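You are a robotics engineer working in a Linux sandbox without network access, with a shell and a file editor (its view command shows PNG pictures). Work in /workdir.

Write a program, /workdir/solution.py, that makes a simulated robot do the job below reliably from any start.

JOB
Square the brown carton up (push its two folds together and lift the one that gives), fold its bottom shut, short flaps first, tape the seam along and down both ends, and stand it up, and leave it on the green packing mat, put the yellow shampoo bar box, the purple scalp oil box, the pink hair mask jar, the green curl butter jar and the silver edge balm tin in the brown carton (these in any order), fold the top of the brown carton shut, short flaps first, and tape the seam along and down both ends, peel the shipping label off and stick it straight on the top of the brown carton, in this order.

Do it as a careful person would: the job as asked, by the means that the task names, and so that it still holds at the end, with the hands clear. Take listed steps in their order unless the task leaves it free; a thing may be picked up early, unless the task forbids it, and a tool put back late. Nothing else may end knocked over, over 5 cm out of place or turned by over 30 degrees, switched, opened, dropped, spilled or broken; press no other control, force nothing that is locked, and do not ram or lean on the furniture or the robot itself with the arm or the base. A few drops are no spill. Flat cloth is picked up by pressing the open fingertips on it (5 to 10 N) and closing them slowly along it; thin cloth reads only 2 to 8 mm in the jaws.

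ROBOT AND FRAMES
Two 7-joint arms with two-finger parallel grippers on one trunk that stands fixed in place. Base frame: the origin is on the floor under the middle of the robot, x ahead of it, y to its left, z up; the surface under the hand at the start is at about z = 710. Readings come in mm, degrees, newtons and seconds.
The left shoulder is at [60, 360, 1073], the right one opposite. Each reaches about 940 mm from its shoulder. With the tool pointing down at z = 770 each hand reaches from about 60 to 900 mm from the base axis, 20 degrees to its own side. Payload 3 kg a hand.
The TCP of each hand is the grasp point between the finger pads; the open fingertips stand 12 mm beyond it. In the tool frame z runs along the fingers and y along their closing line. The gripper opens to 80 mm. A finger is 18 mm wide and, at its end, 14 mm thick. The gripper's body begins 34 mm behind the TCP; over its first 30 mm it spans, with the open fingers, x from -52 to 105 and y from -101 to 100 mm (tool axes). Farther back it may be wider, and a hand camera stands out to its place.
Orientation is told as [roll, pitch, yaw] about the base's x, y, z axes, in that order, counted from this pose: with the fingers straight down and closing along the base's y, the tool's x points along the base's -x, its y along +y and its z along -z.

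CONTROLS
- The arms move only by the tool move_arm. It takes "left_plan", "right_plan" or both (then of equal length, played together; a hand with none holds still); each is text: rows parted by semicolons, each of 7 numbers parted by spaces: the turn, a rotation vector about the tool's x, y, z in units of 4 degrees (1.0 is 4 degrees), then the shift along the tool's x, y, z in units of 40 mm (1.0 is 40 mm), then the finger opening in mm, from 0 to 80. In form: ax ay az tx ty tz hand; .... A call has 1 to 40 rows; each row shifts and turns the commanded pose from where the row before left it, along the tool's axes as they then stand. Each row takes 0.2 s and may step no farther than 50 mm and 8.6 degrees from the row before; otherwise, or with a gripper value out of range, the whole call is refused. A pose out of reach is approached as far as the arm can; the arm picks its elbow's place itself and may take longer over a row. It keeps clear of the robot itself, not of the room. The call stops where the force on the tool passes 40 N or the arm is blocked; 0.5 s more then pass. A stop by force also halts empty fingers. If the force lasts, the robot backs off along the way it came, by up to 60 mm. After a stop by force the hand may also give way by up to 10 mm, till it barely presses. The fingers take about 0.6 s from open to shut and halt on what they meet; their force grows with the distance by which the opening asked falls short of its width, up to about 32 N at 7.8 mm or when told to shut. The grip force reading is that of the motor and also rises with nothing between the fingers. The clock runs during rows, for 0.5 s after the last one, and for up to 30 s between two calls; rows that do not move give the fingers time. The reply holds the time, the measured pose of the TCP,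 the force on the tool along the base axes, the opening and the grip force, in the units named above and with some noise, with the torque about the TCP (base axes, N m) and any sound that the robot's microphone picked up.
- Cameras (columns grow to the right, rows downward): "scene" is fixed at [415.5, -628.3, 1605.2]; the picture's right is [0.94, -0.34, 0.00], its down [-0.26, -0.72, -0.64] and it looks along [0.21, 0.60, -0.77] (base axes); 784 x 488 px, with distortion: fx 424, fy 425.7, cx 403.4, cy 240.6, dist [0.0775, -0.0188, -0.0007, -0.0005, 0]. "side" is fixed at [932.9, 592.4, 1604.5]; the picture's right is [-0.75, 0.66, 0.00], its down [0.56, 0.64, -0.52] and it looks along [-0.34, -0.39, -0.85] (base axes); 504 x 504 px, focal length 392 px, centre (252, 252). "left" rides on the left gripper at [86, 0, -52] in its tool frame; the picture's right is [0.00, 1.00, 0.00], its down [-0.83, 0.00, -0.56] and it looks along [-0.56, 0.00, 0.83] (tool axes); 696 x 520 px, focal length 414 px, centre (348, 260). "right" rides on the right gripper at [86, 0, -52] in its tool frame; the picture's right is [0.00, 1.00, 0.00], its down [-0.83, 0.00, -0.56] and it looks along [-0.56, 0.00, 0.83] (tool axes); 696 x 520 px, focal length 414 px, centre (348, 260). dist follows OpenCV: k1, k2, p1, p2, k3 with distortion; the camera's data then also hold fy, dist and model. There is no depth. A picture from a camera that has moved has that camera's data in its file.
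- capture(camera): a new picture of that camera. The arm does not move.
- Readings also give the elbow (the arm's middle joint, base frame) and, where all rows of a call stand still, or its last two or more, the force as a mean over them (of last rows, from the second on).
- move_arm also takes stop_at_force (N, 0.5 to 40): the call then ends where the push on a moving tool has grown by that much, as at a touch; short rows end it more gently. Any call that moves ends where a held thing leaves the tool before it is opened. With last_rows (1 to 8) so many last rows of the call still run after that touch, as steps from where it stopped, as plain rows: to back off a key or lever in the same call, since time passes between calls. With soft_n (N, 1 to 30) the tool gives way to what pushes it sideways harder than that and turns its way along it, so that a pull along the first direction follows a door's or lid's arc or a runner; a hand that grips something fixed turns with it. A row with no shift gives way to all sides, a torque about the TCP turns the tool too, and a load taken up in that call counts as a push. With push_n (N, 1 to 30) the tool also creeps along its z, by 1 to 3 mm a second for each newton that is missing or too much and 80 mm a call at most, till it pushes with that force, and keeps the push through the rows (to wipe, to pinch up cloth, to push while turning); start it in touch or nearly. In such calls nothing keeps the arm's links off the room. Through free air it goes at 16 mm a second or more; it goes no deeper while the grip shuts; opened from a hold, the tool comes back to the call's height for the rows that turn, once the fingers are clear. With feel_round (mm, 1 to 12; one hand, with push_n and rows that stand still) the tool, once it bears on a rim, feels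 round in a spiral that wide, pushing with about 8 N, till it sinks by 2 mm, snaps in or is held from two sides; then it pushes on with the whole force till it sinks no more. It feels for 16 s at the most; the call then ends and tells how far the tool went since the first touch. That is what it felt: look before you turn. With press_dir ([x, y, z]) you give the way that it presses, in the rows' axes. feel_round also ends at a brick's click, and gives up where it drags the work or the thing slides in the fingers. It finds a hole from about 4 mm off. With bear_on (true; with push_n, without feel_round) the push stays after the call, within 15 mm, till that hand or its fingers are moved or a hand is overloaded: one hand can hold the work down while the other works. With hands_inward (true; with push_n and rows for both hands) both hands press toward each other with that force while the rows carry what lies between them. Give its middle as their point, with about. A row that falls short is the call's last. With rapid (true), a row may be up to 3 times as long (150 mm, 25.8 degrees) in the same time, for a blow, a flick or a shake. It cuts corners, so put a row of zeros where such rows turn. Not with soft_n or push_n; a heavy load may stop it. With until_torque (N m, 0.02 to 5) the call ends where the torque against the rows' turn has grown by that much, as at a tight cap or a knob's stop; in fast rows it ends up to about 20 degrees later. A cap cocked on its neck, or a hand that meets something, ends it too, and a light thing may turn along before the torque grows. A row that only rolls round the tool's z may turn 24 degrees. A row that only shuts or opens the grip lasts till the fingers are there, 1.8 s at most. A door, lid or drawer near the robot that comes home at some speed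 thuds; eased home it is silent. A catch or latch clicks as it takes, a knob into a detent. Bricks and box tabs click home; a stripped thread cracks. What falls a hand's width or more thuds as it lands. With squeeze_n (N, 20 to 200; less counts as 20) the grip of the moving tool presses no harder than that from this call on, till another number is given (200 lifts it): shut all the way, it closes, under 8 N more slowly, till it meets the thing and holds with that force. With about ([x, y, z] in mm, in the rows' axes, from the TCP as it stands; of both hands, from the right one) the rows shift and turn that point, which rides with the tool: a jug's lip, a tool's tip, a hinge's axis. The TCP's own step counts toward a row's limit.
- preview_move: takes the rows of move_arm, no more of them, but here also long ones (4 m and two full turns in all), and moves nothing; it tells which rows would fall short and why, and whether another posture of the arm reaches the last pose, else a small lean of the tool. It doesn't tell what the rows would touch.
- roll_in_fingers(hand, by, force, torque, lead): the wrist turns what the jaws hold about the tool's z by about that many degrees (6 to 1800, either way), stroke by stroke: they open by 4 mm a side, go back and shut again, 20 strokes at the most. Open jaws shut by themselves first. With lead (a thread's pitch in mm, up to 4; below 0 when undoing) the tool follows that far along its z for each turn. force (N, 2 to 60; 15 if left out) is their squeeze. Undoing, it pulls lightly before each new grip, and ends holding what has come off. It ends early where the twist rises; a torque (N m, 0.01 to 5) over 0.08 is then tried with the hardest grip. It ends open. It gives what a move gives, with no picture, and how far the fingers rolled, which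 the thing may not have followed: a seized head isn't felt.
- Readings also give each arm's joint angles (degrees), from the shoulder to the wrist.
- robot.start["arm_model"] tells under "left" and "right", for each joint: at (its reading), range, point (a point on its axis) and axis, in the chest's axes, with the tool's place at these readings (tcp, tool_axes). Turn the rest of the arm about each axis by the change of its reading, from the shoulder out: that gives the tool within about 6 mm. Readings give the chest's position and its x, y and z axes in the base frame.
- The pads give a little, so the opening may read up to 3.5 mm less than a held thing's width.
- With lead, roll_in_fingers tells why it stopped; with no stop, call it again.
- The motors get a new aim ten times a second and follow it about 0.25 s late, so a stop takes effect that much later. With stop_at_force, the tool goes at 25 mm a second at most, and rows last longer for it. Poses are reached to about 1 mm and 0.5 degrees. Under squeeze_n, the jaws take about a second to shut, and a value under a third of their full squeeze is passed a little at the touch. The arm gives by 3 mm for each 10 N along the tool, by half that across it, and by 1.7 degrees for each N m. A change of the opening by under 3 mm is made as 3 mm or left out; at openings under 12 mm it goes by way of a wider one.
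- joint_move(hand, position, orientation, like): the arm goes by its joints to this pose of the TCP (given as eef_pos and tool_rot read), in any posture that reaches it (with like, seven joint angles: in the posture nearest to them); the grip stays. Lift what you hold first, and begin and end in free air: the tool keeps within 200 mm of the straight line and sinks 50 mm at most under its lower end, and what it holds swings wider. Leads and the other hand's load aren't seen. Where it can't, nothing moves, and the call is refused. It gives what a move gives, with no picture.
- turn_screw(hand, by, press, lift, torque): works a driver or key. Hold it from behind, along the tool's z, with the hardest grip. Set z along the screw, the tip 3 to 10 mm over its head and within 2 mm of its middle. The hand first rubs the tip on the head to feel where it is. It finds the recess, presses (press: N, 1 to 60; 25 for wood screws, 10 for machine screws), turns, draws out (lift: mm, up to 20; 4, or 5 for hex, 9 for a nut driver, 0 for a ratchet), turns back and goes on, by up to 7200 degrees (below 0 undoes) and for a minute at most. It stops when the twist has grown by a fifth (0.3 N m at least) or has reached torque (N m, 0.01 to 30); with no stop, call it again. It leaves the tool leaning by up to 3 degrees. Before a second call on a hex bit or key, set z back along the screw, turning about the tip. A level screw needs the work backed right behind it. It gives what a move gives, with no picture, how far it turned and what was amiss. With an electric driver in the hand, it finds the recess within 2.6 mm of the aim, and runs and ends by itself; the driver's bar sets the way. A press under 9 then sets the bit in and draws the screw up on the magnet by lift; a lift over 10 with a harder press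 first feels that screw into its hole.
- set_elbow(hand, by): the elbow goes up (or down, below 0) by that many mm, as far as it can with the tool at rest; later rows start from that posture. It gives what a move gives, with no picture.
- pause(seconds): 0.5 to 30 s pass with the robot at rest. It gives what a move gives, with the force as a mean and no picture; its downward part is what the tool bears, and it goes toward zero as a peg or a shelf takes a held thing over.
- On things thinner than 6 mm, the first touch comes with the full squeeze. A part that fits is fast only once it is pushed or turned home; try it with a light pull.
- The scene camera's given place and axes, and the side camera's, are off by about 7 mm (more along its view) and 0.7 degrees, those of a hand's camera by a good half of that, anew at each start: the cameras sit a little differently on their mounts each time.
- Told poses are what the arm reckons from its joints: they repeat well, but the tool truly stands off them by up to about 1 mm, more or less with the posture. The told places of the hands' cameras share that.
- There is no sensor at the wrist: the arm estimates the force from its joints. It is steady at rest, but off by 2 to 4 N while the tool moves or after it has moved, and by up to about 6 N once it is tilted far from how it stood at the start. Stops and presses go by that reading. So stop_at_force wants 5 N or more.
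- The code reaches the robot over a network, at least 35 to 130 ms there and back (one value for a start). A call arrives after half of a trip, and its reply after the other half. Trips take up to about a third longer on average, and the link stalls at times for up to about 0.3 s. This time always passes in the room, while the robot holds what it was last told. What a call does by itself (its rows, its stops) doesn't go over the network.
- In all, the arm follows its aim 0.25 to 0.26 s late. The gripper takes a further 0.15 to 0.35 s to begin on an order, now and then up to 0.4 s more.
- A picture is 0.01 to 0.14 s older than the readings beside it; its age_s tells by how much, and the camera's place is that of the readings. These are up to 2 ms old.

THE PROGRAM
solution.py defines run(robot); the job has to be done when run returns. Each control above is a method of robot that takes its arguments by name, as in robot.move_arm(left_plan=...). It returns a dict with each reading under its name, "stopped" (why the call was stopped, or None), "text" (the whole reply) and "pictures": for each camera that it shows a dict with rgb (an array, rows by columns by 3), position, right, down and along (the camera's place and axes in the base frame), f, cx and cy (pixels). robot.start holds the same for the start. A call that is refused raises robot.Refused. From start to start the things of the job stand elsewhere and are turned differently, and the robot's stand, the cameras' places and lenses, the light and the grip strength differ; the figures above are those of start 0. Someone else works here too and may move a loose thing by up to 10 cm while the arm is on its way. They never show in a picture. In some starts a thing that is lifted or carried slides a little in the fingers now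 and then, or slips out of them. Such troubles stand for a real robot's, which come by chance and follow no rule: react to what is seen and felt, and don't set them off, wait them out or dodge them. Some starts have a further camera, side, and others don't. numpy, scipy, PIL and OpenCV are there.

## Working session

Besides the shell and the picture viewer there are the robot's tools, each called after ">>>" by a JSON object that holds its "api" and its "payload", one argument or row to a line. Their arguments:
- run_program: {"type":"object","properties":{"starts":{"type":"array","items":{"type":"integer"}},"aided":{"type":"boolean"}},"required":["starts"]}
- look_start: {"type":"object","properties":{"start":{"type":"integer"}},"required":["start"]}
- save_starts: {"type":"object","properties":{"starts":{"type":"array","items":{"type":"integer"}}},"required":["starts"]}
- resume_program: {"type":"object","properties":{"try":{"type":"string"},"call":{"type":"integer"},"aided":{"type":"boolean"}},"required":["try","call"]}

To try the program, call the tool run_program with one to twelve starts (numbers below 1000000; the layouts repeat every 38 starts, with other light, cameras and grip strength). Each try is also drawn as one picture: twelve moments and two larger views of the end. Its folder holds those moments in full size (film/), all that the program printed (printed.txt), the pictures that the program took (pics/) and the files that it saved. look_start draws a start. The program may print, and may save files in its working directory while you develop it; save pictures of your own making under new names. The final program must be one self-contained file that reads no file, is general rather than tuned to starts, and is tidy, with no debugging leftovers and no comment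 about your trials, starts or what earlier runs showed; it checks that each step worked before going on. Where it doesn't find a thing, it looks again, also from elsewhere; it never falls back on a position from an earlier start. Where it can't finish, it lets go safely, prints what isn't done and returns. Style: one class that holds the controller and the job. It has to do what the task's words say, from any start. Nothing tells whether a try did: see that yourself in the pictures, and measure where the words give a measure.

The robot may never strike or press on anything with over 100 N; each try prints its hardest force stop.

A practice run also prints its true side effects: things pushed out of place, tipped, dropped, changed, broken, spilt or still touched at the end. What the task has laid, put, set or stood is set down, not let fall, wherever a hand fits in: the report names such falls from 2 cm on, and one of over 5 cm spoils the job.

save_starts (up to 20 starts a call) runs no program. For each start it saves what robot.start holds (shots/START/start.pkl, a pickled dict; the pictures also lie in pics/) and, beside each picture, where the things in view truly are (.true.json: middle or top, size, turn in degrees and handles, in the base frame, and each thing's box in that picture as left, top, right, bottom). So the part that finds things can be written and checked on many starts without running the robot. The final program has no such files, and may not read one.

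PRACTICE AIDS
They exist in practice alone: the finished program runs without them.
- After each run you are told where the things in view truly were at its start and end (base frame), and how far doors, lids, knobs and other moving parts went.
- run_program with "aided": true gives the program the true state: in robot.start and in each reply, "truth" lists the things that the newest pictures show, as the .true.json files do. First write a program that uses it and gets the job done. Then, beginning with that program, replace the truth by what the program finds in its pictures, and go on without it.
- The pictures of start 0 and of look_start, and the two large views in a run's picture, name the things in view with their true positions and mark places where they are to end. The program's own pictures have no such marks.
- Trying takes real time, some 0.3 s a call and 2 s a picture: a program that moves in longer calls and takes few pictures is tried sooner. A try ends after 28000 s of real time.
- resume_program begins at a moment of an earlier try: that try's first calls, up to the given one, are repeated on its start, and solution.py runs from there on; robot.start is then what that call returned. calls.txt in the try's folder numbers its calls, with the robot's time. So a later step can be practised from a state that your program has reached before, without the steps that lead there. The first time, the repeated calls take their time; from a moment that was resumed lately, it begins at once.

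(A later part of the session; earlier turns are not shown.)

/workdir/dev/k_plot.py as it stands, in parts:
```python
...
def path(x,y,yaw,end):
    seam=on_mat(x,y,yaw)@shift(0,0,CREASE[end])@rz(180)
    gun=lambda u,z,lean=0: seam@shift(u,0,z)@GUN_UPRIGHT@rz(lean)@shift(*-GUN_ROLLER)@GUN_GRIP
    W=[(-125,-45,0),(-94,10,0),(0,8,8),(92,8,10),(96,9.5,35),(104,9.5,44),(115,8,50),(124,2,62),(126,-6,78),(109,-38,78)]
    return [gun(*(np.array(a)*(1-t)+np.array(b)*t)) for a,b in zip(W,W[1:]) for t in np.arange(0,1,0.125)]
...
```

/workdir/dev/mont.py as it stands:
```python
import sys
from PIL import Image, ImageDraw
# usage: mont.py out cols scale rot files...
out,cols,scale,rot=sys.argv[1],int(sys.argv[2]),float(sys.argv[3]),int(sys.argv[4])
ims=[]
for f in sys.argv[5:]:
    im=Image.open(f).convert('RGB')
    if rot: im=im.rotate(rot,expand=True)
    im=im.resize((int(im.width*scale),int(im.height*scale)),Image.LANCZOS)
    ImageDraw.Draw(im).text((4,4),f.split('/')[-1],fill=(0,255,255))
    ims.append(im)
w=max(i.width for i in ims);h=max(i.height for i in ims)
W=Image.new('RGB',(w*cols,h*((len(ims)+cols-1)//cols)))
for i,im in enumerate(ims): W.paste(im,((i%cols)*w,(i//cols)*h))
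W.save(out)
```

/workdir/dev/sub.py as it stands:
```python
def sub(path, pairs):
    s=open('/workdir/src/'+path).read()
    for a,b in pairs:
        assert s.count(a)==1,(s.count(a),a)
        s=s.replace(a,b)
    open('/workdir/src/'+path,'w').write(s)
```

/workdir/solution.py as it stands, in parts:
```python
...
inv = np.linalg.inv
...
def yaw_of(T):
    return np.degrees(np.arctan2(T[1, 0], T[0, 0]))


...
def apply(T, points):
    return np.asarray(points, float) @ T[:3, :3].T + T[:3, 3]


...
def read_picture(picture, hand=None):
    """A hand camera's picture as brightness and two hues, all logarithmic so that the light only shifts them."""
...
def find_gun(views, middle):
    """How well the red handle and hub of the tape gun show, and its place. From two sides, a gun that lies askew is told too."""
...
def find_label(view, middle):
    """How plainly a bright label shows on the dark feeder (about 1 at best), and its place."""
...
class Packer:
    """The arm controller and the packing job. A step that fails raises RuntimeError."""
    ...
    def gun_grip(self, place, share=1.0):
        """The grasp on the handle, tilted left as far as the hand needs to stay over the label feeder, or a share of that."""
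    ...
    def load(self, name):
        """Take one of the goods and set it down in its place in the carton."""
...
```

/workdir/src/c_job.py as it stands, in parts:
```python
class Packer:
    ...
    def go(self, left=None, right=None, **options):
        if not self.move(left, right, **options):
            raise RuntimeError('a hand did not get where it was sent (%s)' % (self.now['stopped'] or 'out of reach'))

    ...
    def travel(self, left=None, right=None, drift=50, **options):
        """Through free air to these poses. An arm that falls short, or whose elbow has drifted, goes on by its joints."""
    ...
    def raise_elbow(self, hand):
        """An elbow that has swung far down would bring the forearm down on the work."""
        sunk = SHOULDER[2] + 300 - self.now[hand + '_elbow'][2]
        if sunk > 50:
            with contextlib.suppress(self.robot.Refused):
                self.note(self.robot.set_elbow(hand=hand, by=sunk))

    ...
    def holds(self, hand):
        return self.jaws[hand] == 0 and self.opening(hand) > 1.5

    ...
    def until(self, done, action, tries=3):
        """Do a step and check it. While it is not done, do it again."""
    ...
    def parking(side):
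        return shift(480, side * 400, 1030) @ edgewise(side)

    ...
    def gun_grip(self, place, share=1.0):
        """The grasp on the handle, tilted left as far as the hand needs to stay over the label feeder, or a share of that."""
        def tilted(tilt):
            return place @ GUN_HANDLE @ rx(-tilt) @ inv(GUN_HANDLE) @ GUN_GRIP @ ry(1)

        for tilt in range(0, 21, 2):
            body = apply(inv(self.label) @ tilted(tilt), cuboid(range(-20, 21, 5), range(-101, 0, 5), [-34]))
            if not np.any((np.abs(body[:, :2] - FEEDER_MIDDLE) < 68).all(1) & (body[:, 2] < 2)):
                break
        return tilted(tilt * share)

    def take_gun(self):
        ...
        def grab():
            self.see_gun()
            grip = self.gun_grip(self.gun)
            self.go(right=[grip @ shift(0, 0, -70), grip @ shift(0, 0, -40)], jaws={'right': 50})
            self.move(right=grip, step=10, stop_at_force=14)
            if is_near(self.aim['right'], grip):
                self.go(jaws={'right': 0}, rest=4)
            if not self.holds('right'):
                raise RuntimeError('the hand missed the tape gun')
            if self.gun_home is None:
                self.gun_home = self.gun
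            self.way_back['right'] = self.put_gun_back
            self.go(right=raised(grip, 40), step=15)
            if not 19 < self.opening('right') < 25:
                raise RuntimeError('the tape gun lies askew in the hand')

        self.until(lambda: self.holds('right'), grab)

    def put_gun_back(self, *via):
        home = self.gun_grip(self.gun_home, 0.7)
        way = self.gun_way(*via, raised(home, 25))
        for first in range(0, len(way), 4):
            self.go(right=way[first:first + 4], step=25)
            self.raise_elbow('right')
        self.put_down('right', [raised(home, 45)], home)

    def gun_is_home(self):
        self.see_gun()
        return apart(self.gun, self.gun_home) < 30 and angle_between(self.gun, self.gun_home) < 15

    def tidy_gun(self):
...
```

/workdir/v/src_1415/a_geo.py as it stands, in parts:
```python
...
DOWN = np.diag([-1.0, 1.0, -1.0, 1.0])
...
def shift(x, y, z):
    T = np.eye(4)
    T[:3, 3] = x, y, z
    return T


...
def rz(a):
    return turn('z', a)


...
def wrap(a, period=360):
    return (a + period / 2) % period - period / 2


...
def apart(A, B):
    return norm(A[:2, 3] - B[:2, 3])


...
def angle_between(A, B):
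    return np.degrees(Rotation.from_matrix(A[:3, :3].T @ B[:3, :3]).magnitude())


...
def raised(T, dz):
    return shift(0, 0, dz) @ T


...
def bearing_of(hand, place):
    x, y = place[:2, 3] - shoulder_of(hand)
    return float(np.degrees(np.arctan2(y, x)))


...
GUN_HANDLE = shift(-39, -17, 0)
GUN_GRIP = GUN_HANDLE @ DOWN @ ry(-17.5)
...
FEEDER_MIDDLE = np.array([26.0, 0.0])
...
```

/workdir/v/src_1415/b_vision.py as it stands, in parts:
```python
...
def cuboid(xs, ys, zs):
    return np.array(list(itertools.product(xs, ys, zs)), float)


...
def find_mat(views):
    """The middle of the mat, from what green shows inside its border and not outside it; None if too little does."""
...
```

```bash
cd /workdir; cat > dev/y20.py <<'E'
import sys,json,glob; sys.path.insert(0,'/workdir')
from solution import *
def pic(f):
    p=json.load(open(f[:-4]+'.json')); p['rgb']=cv2.imread(f)[:,:,::-1]; return read_picture(p,f[:-4].split('_')[-1])
if __name__=='__main__':
    d='runs/095_start215/pics/'
    print(sorted(glob.glob(d+'*right.png'))[:6])
    P=Packer.__new__(Packer)
    for n in (379,390,493):
        v=pic(d+'%d_right.png'%n); s,L=find_label(v,np.array([620,-440.])); g=find_gun([v,pic(d+'%d_right.png'%(n+2))],np.array([590,-285.]))
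        print(s,L[:3,3].round(),yaw_of(L),g[0],g[1][:3,3].round(1),yaw_of(g[1]))
        P.label=L; G=P.gun_grip(g[1]); print(' grip',G[:3,3].round(1),G[:3,2].round(2))
        for x in (-52,-40,-30,-20,0,20):
            print('  ',x,[apply(inv(L)@G,[x,y,-34]).round().tolist() for y in (-101,-80,-60)])
E
python dev/y20.py
```

```text
['runs/095_start215/pics/000_right.png', 'runs/095_start215/pics/007_right.png', 'runs/095_start215/pics/009_right.png', 'runs/095_start215/pics/013_right.png', 'runs/095_start215/pics/015_right.png', 'runs/095_start215/pics/018_right.png']
0.6663674116134644 [ 609. -445.  785.] -4.750000000000001 0.8441240233056156 [ 591.1 -288.5  739.5] 2.000000000000014
 grip [ 552.7 -306.8  739.7] [ 0.28  0.   -0.96]
   -52 [[-16.0, 38.0, 3.0], [-18.0, 59.0, 3.0], [-21.0, 79.0, 3.0]]
   -40 [[-27.0, 37.0, -0.0], [-30.0, 58.0, -1.0], [-32.0, 77.0, -1.0]]
   -30 [[-37.0, 36.0, -3.0], [-39.0, 56.0, -3.0], [-41.0, 76.0, -4.0]]
   -20 [[-46.0, 34.0, -6.0], [-49.0, 55.0, -6.0], [-51.0, 75.0, -7.0]]
   0 [[-65.0, 32.0, -12.0], [-68.0, 53.0, -12.0], [-70.0, 73.0, -12.0]]
   20 [[-84.0, 30.0, -18.0], [-87.0, 51.0, -18.0], [-89.0, 71.0, -18.0]]
0.6615640223026276 [ 609. -445.  785.] -4.875000000000001 0.8470752997913454 [ 591.1 -288.7  739.5] 2.0
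 grip [ 552.7 -307.1  739.7] [ 0.28  0.   -0.96]
   -52 [[-16.0, 38.0, 3.0], [-19.0, 59.0, 3.0], [-21.0, 78.0, 3.0]]
   -40 [[-28.0, 36.0, -0.0], [-30.0, 57.0, -1.0], [-32.0, 77.0, -1.0]]
   -30 [[-37.0, 35.0, -3.0], [-40.0, 56.0, -3.0], [-42.0, 76.0, -4.0]]
   -20 [[-47.0, 34.0, -6.0], [-49.0, 55.0, -6.0], [-51.0, 75.0, -7.0]]
   0 [[-66.0, 32.0, -12.0], [-68.0, 53.0, -12.0], [-71.0, 72.0, -12.0]]
   20 [[-85.0, 29.0, -18.0], [-87.0, 50.0, -18.0], [-90.0, 70.0, -18.0]]
0.6615343689918518 [ 609. -445.  785.] -5.500000000000001 0.8478235290263153 [ 591.1 -288.5  739.5] 2.0
 grip [ 552.7 -306.8  739.7] [ 0.28  0.   -0.96]
   -52 [[-16.0, 38.0, 3.0], [-19.0, 59.0, 3.0], [-22.0, 79.0, 3.0]]
   -40 [[-28.0, 37.0, -0.0], [-30.0, 57.0, -1.0], [-33.0, 77.0, -1.0]]
   -30 [[-37.0, 35.0, -3.0], [-40.0, 56.0, -3.0], [-43.0, 76.0, -4.0]]
   -20 [[-47.0, 34.0, -6.0], [-49.0, 55.0, -6.0], [-52.0, 75.0, -7.0]]
   0 [[-66.0, 31.0, -12.0], [-68.0, 52.0, -12.0], [-71.0, 72.0, -12.0]]
   20 [[-85.0, 29.0, -18.0], [-87.0, 50.0, -18.0], [-90.0, 70.0, -18.0]]
```

```bash
cd /workdir; grep -l "right hand): the held" runs/*/log.txt runs/*/printed.txt 2>/dev/null | tr '\n' ' '; echo; grep -h "right hand): the held" runs/0[6-9]*/log.txt | grep -v TROUBLE | cut -c1-220; grep -n "def find_gun" -B45 -A40 src/b_vision.py
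```

```text
runs/064_start8/log.txt runs/067_start33/log.txt runs/073_start12/log.txt runs/084_start131/log.txt runs/084_start132/log.txt runs/084_start134/log.txt runs/084_start140/log.txt runs/088_start155/log.txt runs/088_start159/log.txt runs/089_start152/log.txt runs/092_start169/log.txt runs/092_start171/log.txt runs/064_start8/printed.txt runs/067_start33/printed.txt runs/073_start12/printed.txt runs/084_start131/printed.txt runs/084_start132/printed.txt runs/084_start134/printed.txt runs/084_start140/printed.txt runs/088_start155/printed.txt runs/088_start159/printed.txt runs/089_start152/printed.txt runs/092_start169/printed.txt runs/092_start171/printed.txt runs/095_start218/printed.txt 
  198 put_gun_back:535   [636,294,1024] F[0,2,1] M0.1 o79.9 | [550,-153,946] F[-1,0,1] M-0.11 o0.0 C[598,-1,838] y0 t90 bbf=90 fbf=90 lbf=91 G[566,-167,765] t23 stopped in row 14 (right hand): the held thing left the too
FAILED a hand did not get where it was sent (stopped in row 14 (right hand): the held thing left the tool; the commanded pose is now the measured one)
  161 take_gun:531       [570,211,1030] F[0,1,0] M-0.05 o80.1 | [646,-255,780] F[-1,0,-1] M-0.18 o0.0 C[597,-103,838] y0 t90 bbf=51 fbf=51 ftf=2 rw=87 stopped in row 3 (right hand): the held thing left the tool; the comm
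FAILED a hand did not get where it was sent (stopped in row 3 (right hand): the held thing left the tool; the commanded pose is now the measured one)
 245 #119 put_down:760       [630,145,1019] F[-1,0,1] M-0.09 o80.0 | [538,-301,782] F[-1,-1,1] M-0.2 o0.0 C[597,-154,838] y2 t90 bbf=90 fbf=90 lw=87 stopped in row 20 (right hand): the held thing left the tool; the comma
 664 #340 tape_seam:1227     [589,159,1024] F[1,-1,1] M0.13 o67.6 | [565,-309,786] F[0,1,0] M-0.24 o0.0 C[613,-134,764] y179 t90 btf=51 fbf=90 ftf=53 rtf=89 rw=88 stopped in row 1 (right hand): the held thing left the to
 690 #358 grab:1175          [610,203,1030] F[0,1,0] M0.09 o80.0 | [649,-242,779] F[0,1,0] M0.08 o0.0 C[643,-102,764] y178 t90 fbf=90 ftf=53 lbf=90 ltf=89 rtf=88 stopped in row 3 (right hand): the held thing left the too
 710 #362 tape_seam:1227     [596,113,953] F[1,0,0] M0.06 o67.8 | [708,-218,873] F[1,1,0] M0.14 o0.0 C[657,-55,764] y174 t90 btf=51 ftf=53 ltf=89 rtf=89 rw=88 stopped in row 7 (right hand): the held thing left the tool; 
 168 #92 tape_seam:1227     [551,27,983] F[0,0,-1] M-0.14 o67.9 | [620,-218,930] F[1,0,1] M0.13 o0.0 C[637,-52,838] y0 t90 bbf=51 fbf=51 lbf=90 lw=87 rbf=90 G[651,-186,745] t2 heard: thud stopped in row 12 (right hand): 
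 284 #151 put_down:786       [660,243,1019] F[-2,0,1] M-0.24 o79.9 | [526,-188,975] F[0,1,2] M-0.02 o0.0 C[631,-11,838] y-9 t90 bbf=90 fbf=90 lbf=93 lw=88 rbf=90 G[591,-60,786] t101 heard: thud stopped in row 9 (right ha
 220 #116 tape_seam:1251     [569,27,908] F[0,0,6] M0.02 o39.7 | [827,-158,1061] F[0,0,-1] M0.41 o0.0 C[655,-56,838] y-2 t90 bbf=88 fbf=88 lbf=90 lw=88 rbf=90 heard: thud stopped in row 18 (right hand): the held thing le
 834 #432 put_gun_back:1261  [674,193,947] F[-1,-1,0] M-0.07 o79.8 | [545,-252,789] F[0,1,-2] M0.11 o0.0 C[645,-99,764] y179 t90 btf=90 fbf=90 ftf=90 rtf=90 rw=88 heard: snap stopped in row 24 (right hand): the held thin
 802 #419 tape_seam:1386     [518,-62,834] F[-2,2,5] M0.02 o39.7 | [598,-228,842] F[1,1,0] M0.17 o0.0 C[610,-136,764] y-179 t90 btf=88 ftf=88 rbf=90 rtf=90 rw=87 stopped in row 6 (right hand): the held thing left the too
 835 #431 tape_seam:1386     [527,-58,833] F[0,-2,6] M-0.01 o39.2 | [618,-231,837] F[1,-1,0] M0.07 o0.0 C[616,-130,764] y-179 t90 bbf=90 btf=88 ftf=88 rtf=90 rw=87 stopped in row 7 (right hand): the held thing left the t
303-    """For each of these places along the frame's x: whether it is warmer than the card on both sides, or has a sheen."""
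304-    bands = np.array([np.linspace(-46, -34, 7), np.linspace(-14, 14, 7), np.linspace(34, 46, 7)])
305-    points = apply(frame, [[(x + dx, y, 0) for dx in (-4, 0, 4) for y in band] for x in places for band in bands])
306-    hues = np.stack([np.median(sample(view, image, points), 1) for image in (view.warmth, view.tint)], 1).reshape(-1, 3, 2)
307-    steps = hues[:, 1:2] - hues[:, ::2]
308-    return ((steps[..., 0] > warmer) | (norm(steps, axis=2) > 0.22)).all(1)
309-
310-
311-# ---------------------------------------------------------------------- the tape gun, the label and the goods
312-
313-
314-GUN_RED = [cuboid((-153, -24), (-28, -6), (-15, 15)), cylinder(35, 9, 37, (27,))]
315-GUN_BULK = np.vstack([GUN_RED[0], cylinder(35, 9, 54, (-29, 29)), cylinder(142, -52, 12, (-29, 29))])
316-
317-
318-def mean_under(plan, values, points, hole=None):
319-    """For each cell: the mean of the values under this convex outline, less a hole, with its origin at the cell."""
320-    reach = int(np.abs(points[:, :2]).max() / plan.scale) + 1
321-    kernel = np.zeros((2 * reach + 1,) * 2, np.uint8)
322-    for corners, fill in ((points, 1), (hole, 0)):
323-        if corners is not None:
324-            cv2.fillConvexPoly(kernel, cv2.convexHull(np.int32((corners[:, 1::-1] / plan.scale + reach) * 16)), fill, shift=4)
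325-    return cv2.filter2D(np.float32(values), -1, np.float32(kernel) / kernel.sum(), borderType=cv2.BORDER_CONSTANT)
326-
327-
328-def disc(radius):
329-    return cylinder(0, 0, radius, (0,))
330-
331-
332-def peak(plan, score):
333-    cell = np.unravel_index(score.argmax(), score.shape)
334-    return float(score[cell]), plan.grid[cell]
335-
336-
337-def resting(x, y, yaw, roll=0.0, pitch=0.0):
338-    """The tape gun with the middle of its roll over this point and its lowest point on the table."""
339-    T = shift(x, y, 0) @ rz(yaw) @ ry(pitch) @ rx(roll) @ shift(-35, -9, 0)
340-    return raised(T, TABLE - apply(T, GUN_BULK)[:, 2].min())
341-
342-
343-def match(plans, parts):
344-    """Up to 1: how well the outline of these parts agrees with the evidence."""
345-    return cover(plans, parts) / sum(max(outline(p, parts).sum(), (p.values > 0).sum(), 1) * p.scale ** 2 for p in plans)
346-
347-
348:def find_gun(views, middle):
349-    """How well the red handle and hub of the tape gun show, and its place. From two sides, a gun that lies askew is told too."""
350-    def score(plans):
351-        return lambda p: cover(plans, placed(resting(*p), GUN_RED)) - 12 * np.abs(p[3:]).sum()
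352-
353-    reds = [colour(v, 'red') for v in views]
354-    rough = [plan_view(v, red, middle, 320, 760, 3.0) for v, red in zip(views, reds)]
355-    _, hub = peak(rough[0], sum(mean_under(p, np.maximum(p.values, 0), disc(36)) for p in rough))
356-    fine = [plan_view(v, red, hub, 240, 750) for v, red in zip(views, reds)]
357-    strides = np.array([8, 8, 8, 8, 8]) * (np.arange(5) < (5 if len(views) > 1 else 3))
358-    tries = [climb(score(rough), (*hub, yaw, 0, 0), 2 * strides, 2) for yaw in range(0, 360, 30)]
359-    _, p = climb(score(fine), max(tries, key=lambda t: t[0])[1], strides / 2, 4)
360-    return match(fine, placed(resting(*p), GUN_RED)), resting(*p)
361-
362-
363-def rectangle(xs, ys):
364-    return cuboid(xs, ys, (0,))[[0, 1, 3, 2]]
365-
366-
367-def sides_of(corners):
368-    return np.stack([corners, np.roll(corners, 1, 0)], 1)
369-
370-
371-def fit_label(view, place):
372-    """How much brighter the label is than what lies around it, edge by edge, and the place where that is most."""
373-    def steps(p):
374-        edges = apply(shift(*p[:2], place[2, 3]) @ rz(p[2]), sides_of(rectangle((-57, 57), (-38, 38))))
375-        light = along_lines(view, edges, (-2, -1, 1, 2))
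376-        return np.nan_to_num(np.clip(light[:, 2:].mean(1) - light[:, :2].mean(1), -0.8, 0.8)).mean(1)
377-
378-    starts = [(*apply(place, [x, y, 0])[:2], yaw_of(place)) for x in range(-16, 17, 2) for y in range(-9, 10, 3)]
379-    _, p = climb(lambda p: steps(p).sum(), max(starts, key=lambda p: steps(p).sum()), (4, 4, 4), 5)
380-    return steps(p), shift(*p[:2], place[2, 3]) @ rz(p[2])
381-
382-
383-def find_label(view, middle):
384-    """How plainly a bright label shows on the dark feeder (about 1 at best), and its place."""
385-    plan = plan_view(view, view.light - np.median(view.light), middle, 320, FEEDER_TOP, 3.0)
386-    margins = [rectangle((-20, 80), (43, 55)), rectangle((-20, 80), (-55, -43)), rectangle((62, 80), (-55, 55))]
387-    found = []
388-    for yaw in range(-180, 180, 6):
```

```bash
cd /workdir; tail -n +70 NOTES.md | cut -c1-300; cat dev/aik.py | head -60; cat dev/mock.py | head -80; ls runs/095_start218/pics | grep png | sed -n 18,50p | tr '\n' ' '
```

```text
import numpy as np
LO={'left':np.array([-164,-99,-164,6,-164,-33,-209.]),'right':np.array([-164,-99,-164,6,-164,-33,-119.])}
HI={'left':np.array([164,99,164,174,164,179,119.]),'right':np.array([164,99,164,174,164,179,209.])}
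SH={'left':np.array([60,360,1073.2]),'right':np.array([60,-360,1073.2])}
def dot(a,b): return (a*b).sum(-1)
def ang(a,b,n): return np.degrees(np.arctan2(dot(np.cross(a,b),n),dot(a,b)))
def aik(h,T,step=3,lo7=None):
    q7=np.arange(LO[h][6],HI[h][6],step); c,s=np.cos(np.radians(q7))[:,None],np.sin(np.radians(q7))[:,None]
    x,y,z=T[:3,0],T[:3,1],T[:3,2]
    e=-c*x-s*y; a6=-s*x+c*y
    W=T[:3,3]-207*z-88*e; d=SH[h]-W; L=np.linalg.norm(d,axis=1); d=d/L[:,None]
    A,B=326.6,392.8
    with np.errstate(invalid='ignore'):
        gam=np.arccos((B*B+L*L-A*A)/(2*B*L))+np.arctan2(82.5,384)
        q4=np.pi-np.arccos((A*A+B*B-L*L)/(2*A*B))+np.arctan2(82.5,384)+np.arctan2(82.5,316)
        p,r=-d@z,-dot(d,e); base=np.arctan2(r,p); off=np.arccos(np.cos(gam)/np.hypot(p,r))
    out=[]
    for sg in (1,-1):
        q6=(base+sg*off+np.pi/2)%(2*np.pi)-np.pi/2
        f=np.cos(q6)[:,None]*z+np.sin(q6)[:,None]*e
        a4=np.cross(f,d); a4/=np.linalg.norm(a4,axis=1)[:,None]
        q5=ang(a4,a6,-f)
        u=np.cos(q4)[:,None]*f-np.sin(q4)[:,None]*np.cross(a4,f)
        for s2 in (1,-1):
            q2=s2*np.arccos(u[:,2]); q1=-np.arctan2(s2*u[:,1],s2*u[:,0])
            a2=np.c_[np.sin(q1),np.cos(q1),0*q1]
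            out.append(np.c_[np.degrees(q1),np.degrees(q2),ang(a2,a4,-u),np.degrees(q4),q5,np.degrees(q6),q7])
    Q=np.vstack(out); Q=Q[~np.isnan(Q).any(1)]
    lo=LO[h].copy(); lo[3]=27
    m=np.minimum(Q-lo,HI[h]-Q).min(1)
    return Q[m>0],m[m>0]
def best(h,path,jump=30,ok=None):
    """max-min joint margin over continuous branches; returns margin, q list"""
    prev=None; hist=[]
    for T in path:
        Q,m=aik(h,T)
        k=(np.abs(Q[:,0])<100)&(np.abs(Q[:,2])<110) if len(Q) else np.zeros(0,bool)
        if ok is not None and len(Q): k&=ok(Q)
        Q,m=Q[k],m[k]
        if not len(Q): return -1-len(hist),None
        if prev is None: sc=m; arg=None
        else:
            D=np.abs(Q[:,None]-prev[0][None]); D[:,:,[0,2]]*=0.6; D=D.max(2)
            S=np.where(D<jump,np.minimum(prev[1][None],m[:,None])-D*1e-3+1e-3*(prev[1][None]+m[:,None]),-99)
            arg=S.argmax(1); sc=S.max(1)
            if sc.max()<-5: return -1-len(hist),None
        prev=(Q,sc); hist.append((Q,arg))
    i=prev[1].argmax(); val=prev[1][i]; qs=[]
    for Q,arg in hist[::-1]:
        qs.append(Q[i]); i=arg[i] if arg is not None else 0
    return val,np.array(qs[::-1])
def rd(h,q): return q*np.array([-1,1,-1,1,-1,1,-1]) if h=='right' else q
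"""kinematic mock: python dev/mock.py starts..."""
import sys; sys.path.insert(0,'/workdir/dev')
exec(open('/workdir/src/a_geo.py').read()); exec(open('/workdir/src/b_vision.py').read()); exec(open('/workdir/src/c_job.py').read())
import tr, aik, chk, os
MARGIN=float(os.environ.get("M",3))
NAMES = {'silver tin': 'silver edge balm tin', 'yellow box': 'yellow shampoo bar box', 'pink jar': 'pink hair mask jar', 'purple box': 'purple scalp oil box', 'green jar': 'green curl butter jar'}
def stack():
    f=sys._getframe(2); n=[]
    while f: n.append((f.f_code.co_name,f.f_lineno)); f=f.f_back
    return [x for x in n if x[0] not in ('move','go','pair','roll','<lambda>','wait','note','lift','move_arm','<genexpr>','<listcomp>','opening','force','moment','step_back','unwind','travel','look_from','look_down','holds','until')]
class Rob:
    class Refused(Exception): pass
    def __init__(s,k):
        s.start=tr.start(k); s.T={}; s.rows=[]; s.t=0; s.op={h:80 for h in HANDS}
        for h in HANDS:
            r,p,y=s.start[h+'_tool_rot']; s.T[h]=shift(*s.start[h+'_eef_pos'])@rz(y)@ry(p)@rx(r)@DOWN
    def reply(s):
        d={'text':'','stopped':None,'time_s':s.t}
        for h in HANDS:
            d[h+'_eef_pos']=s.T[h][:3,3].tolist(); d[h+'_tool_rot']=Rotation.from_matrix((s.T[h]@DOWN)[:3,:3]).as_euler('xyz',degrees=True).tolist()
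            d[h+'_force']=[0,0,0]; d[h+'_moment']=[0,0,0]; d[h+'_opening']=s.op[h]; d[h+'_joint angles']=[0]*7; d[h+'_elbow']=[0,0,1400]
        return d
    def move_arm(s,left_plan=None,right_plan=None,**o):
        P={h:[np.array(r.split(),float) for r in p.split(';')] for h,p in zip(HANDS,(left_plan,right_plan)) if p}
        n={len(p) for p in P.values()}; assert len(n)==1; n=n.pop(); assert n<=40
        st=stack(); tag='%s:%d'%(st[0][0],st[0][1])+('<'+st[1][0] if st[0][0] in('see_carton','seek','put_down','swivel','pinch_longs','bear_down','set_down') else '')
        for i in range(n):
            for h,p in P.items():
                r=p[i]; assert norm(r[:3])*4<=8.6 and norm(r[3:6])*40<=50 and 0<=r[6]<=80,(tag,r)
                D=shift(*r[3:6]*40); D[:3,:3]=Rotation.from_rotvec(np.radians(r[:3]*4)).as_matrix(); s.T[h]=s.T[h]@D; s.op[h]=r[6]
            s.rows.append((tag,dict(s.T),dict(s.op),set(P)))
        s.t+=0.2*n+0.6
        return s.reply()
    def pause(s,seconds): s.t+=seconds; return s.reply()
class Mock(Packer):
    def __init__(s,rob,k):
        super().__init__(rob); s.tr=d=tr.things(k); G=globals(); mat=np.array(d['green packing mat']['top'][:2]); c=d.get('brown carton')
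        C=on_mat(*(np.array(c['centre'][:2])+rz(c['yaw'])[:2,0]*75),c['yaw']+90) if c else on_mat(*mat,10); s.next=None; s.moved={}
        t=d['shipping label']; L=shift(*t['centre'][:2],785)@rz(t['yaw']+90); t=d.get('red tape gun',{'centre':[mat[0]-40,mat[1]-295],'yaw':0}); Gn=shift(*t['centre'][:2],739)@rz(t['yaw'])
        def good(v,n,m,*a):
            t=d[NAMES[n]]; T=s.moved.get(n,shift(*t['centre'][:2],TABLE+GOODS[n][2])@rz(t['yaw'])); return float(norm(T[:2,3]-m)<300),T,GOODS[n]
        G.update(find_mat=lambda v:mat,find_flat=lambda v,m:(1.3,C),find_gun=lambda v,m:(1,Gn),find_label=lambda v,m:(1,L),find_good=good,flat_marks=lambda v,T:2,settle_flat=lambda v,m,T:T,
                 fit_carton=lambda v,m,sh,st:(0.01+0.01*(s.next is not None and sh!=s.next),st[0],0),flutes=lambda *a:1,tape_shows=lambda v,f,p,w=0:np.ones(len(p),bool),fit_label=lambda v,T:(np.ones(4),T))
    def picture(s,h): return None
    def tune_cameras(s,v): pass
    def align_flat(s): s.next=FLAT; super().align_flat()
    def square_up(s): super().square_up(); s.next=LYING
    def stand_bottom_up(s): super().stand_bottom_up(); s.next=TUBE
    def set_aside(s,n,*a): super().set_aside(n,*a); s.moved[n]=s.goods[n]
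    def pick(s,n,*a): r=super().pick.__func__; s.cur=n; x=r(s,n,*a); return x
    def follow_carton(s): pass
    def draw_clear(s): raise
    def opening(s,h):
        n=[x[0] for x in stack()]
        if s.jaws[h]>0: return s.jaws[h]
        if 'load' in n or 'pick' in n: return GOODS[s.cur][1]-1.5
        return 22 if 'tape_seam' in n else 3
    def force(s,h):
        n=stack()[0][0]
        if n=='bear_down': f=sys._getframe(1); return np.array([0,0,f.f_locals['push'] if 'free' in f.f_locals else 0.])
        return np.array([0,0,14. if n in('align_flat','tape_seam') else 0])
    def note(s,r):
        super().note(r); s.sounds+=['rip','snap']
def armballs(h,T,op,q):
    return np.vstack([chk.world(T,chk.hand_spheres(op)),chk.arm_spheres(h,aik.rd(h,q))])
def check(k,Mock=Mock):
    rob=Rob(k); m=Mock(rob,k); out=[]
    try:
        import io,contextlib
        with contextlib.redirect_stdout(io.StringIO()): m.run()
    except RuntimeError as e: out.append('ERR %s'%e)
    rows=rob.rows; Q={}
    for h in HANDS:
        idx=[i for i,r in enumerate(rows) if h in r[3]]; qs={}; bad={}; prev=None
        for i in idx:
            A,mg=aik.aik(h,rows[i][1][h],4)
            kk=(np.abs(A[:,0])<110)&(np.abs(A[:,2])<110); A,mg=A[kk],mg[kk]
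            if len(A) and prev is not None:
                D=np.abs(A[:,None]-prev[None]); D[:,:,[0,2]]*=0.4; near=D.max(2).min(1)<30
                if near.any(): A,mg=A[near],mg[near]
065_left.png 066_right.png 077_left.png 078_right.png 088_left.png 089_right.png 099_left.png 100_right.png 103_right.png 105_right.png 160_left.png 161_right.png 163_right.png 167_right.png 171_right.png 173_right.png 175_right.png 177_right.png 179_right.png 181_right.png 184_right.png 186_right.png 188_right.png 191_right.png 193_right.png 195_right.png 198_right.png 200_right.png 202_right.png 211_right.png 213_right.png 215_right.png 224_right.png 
```

```bash
cd /workdir; for r in 084_start131 084_start132 084_start134 084_start140 088_start155 088_start159 089_start152 092_start169 092_start171; do echo "== $r"; tail -n 2 runs/$r/printed.txt | cut -c1-160; awk '/right hand\): the held/{f=1} f&&/^SEEK.*gun/{print; n++} n>=2{exit}' runs/$r/log.txt | cut -c1-140; done; python dev/mont.py /tmp/m.png 4 0.55 0 $(for n in 171 173 175 181 184 191 198 200 202 211 213 215; do echo runs/095_start218/pics/${n}_right.png; done)
```

```text
== 084_start131
689 undone tape_seam
The carton is packed, taped and labelled.
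SEEK 75 tape gun 2 [597,-313,739] -8 tilt 0 () err [0.7,-0.1]
SEEK 81 tape gun 2 [606,-305,739] -8 tilt 0 () err [0.5,-0.3]
== 084_start132
690  (stopped in row 3 (right hand): the held thing left the tool; the command ('grab', 1175)
The carton is packed, taped and labelled.
SEEK 76 tape gun 2 [685,-231,739] 6 tilt 0 () err [0.6,-0.0]
SEEK 82 tape gun 2 [690,-225,739] 1 tilt 0 () err [0.4,0.4]
== 084_start134
735 undone tape_seam
The carton is packed, taped and labelled.
SEEK 77 tape gun 2 [769,-222,739] 13 tilt 0 () err [-0.4,1.3]
SEEK 83 tape gun 2 [749,-195,739] 6 tilt 0 () err [0.2,0.9]
== 084_start140
546  (stopped in row 19 (left hand): the held thing left the tool; the command ('carry', 1429)
The carton is packed, taped and labelled.
SEEK 29 tape gun 2 [652,-187,739] -26 tilt 0 () err [0.3,-2.2]
SEEK 35 tape gun 2 [658,-210,741] -2 tilt 2 () err [-0.1,-2.3]
== 088_start155
570 undone tape_seam
Stopped, as the tape gun is nowhere to be seen. Not done: tape the bottom, stand the carton up, put the goods in, fold the top, tape the top, stick the label on
== 088_start159
472 undone tape_seam
Stopped, as the tape gun is nowhere to be seen. Not done: tape the bottom, stand the carton up, put the goods in, fold the top, tape the top, stick the label on
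== 089_start152
834  (stopped in row 24 (right hand): the held thing left the tool; the comman ('put_gun_back', 1261)
The carton is packed, taped and labelled.
SEEK 96 tape gun 2 [572,-253,741] -1 tilt 2 () err [0.2,-1.6]
SEEK 98 tape gun 2 [573,-252,739] -1 tilt 0 () err [0.6,-0.9]
== 092_start169
827 undone <lambda>
The carton is packed, taped and labelled.
SEEK 93 tape gun 2 [588,-284,739] -13 tilt 0 () err [1.5,1.2]
SEEK 99 tape gun 2 [607,-300,739] -4 tilt 0 () err [0.8,1.8]
== 092_start171
862 undone <lambda>
The carton is packed, taped and labelled.
SEEK 91 tape gun 2 [618,-259,739] -23 tilt 0 () err [-0.3,-1.6]
SEEK 97 tape gun 2 [639,-303,741] -2 tilt 1 () err [-0.2,-0.2]
```

View /tmp/m.png

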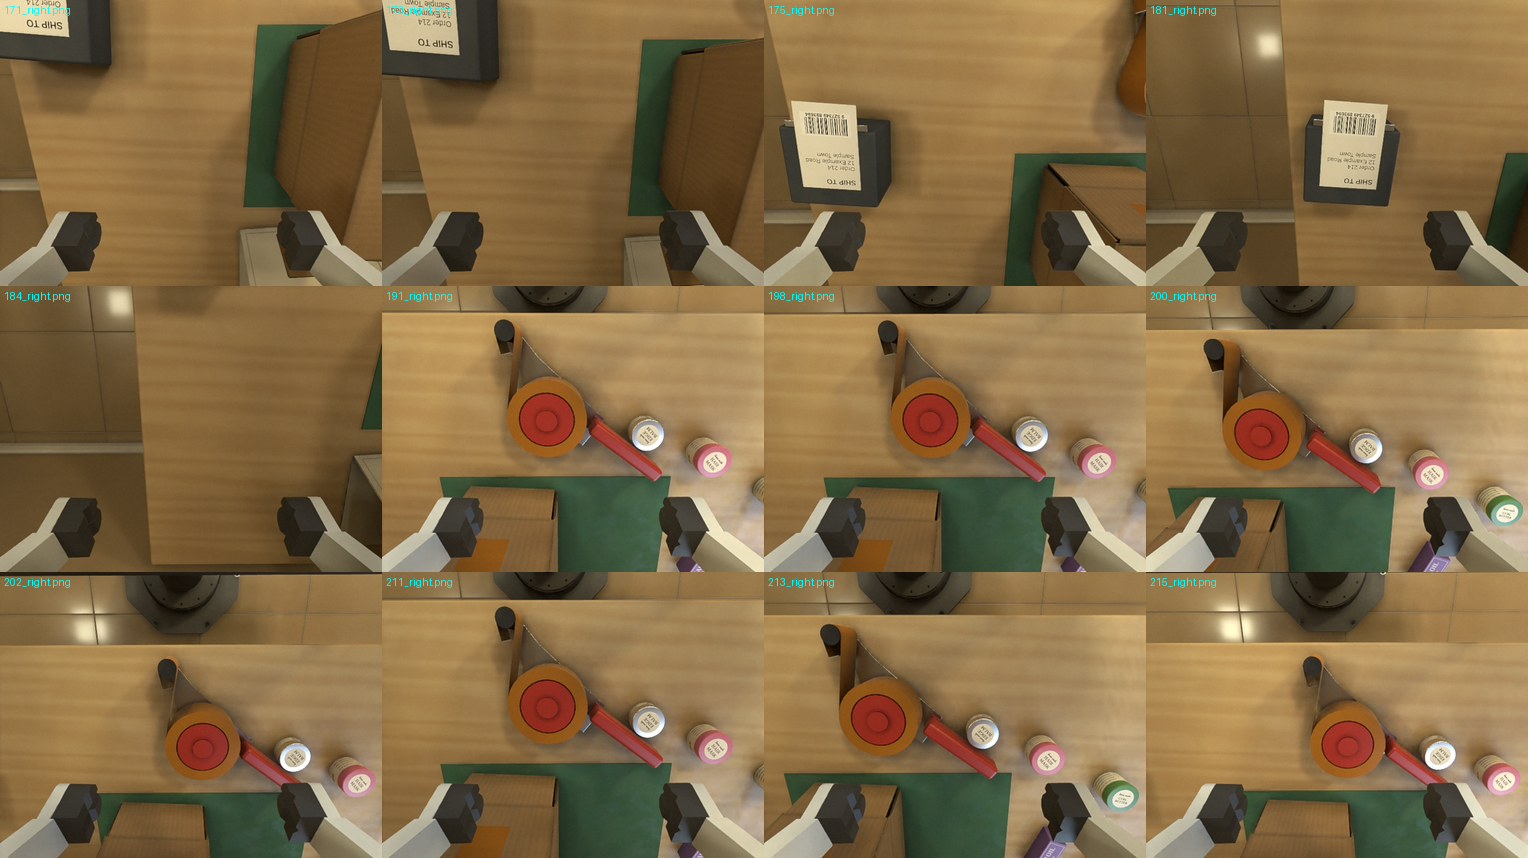

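```bash
cd /workdir; cat > /tmp/e.py <<'E'
import sys; sys.path.insert(0,'/workdir/dev')
from sub import sub
sub('c_job.py',[
("""            body = apply(inv(self.label) @ tilted(tilt), cuboid(range(-20, 21, 5), range(-101, 0, 5), [-34]))
            if not np.any((np.abs(body[:, :2] - FEEDER_MIDDLE) < 68).all(1) & (body[:, 2] < 2)):
                break
""","""            body = apply(inv(self.label) @ tilted(tilt), cuboid(range(-30, 21, 5), range(-101, 0, 5), [-34]))
            failed = any(apart(tilted(tilt), T) < 12 and angle_between(tilted(tilt), T) < 5 for T in self.missed)
            if not failed and not np.any((np.abs(body[:, :2] - FEEDER_MIDDLE) < 68).all(1) & (body[:, 2] < 2)):
                break
"""),
("""            grip = self.gun_grip(self.gun)
            self.go(right=[grip @ shift(0, 0, -70), grip @ shift(0, 0, -40)], jaws={'right': 50})
""","""            grip = self.gun_grip(self.gun)
            home = self.gun if self.gun_home is None else self.gun_home
            astray = apart(self.gun, home) > 180 or angle_between(self.gun, home) > 60
            if astray:
                self.travel(self.parking(1), raised(grip, 280))
            self.go(right=[raised(grip, 150)] * astray + [grip @ shift(0, 0, -70), grip @ shift(0, 0, -40)], jaws={'right': 50})
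"""),
("""            if not self.holds('right'):
                raise RuntimeError('the hand missed the tape gun')
            if self.gun_home is None:
                self.gun_home = self.gun
            self.way_back['right'] = self.put_gun_back
""","""            if not self.holds('right'):
                self.missed.append(grip)
                raise RuntimeError('the hand missed the tape gun')
            self.gun_home = home
            self.way_back['right'] = self.put_gun_back
"""),
("""                raise RuntimeError('the tape gun lies askew in the hand')

        self.until(lambda: self.holds('right'), grab)
""","""                raise RuntimeError('the tape gun lies askew in the hand')
            if astray:
                self.fetch_gun(grip)

        self.until(lambda: self.holds('right'), grab)

    def fetch_gun(self, grip):
        \"\"\"Carry a gun that has fallen far from its home over there, high up, and turn it the way that the wrist can.\"\"\"
        home = self.gun_grip(self.gun_home)
        bearing = bearing_of('right', grip)
        turned = wrap(yaw_of(self.gun) - bearing - 45) + 45 + bearing
        halfway = shift(*(grip + home)[:3, 3] / 2) @ rz(turned / 2) @ GUN_GRIP @ inv(GUN_HANDLE @ DOWN) @ GUN_HANDLE @ DOWN
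        self.go(right=[raised(T, 250) for T in (grip, halfway, home)], step=30, swing=6)
        self.raise_elbow('right')
        self.go(right=raised(home, 45), step=25)
"""),
("""rz(turned / 2) @ GUN_GRIP @ inv(GUN_HANDLE @ DOWN) @ GUN_HANDLE @ DOWN""","""rz(turned / 2) @ inv(GUN_HANDLE) @ GUN_GRIP"""),
])
E
python /tmp/e.py; cat > /tmp/f.py <<'E'
import sys; sys.path.insert(0,'/workdir/dev')
from y20 import *
for st in (215,218):
    d='runs/095_start%d/pics/'%st; fs=sorted(glob.glob(d+'*_left.png')+glob.glob(d+'*_right.png'))[2:9]; print([f[-13:] for f in fs])
    vs=[pic(f) for f in fs]; print(find_mat(vs[:4]))
    print(find_gun([vs[4]],np.array([600,-280.]))[1][:3,3], yaw_of(find_gun([vs[4]],np.array([600,-280.]))[1]))
vs=[pic('runs/095_start218/pics/%d_right.png'%n) for n in (103,105)]; g=find_gun(vs,np.array([600,-280.])); print(g[0],g[1][:3,3],yaw_of(g[1]))
E
cd /workdir; python /tmp/f.py
```

```text
['/002_left.png', '/004_left.png', '007_right.png', '009_right.png', '013_right.png', '015_right.png', '018_right.png']
[612.   4.]
[ 593.01898989 -285.31942428  739.        ] 3.000000000000003
['/002_left.png', '/004_left.png', '007_right.png', '009_right.png', '013_right.png', '015_right.png', '018_right.png']
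[656.  56.]
[ 667.5 -240.   739. ] 0.0
0.8544155619464682 [ 667.75       -239.99991433  739.27461243] 0.0
```

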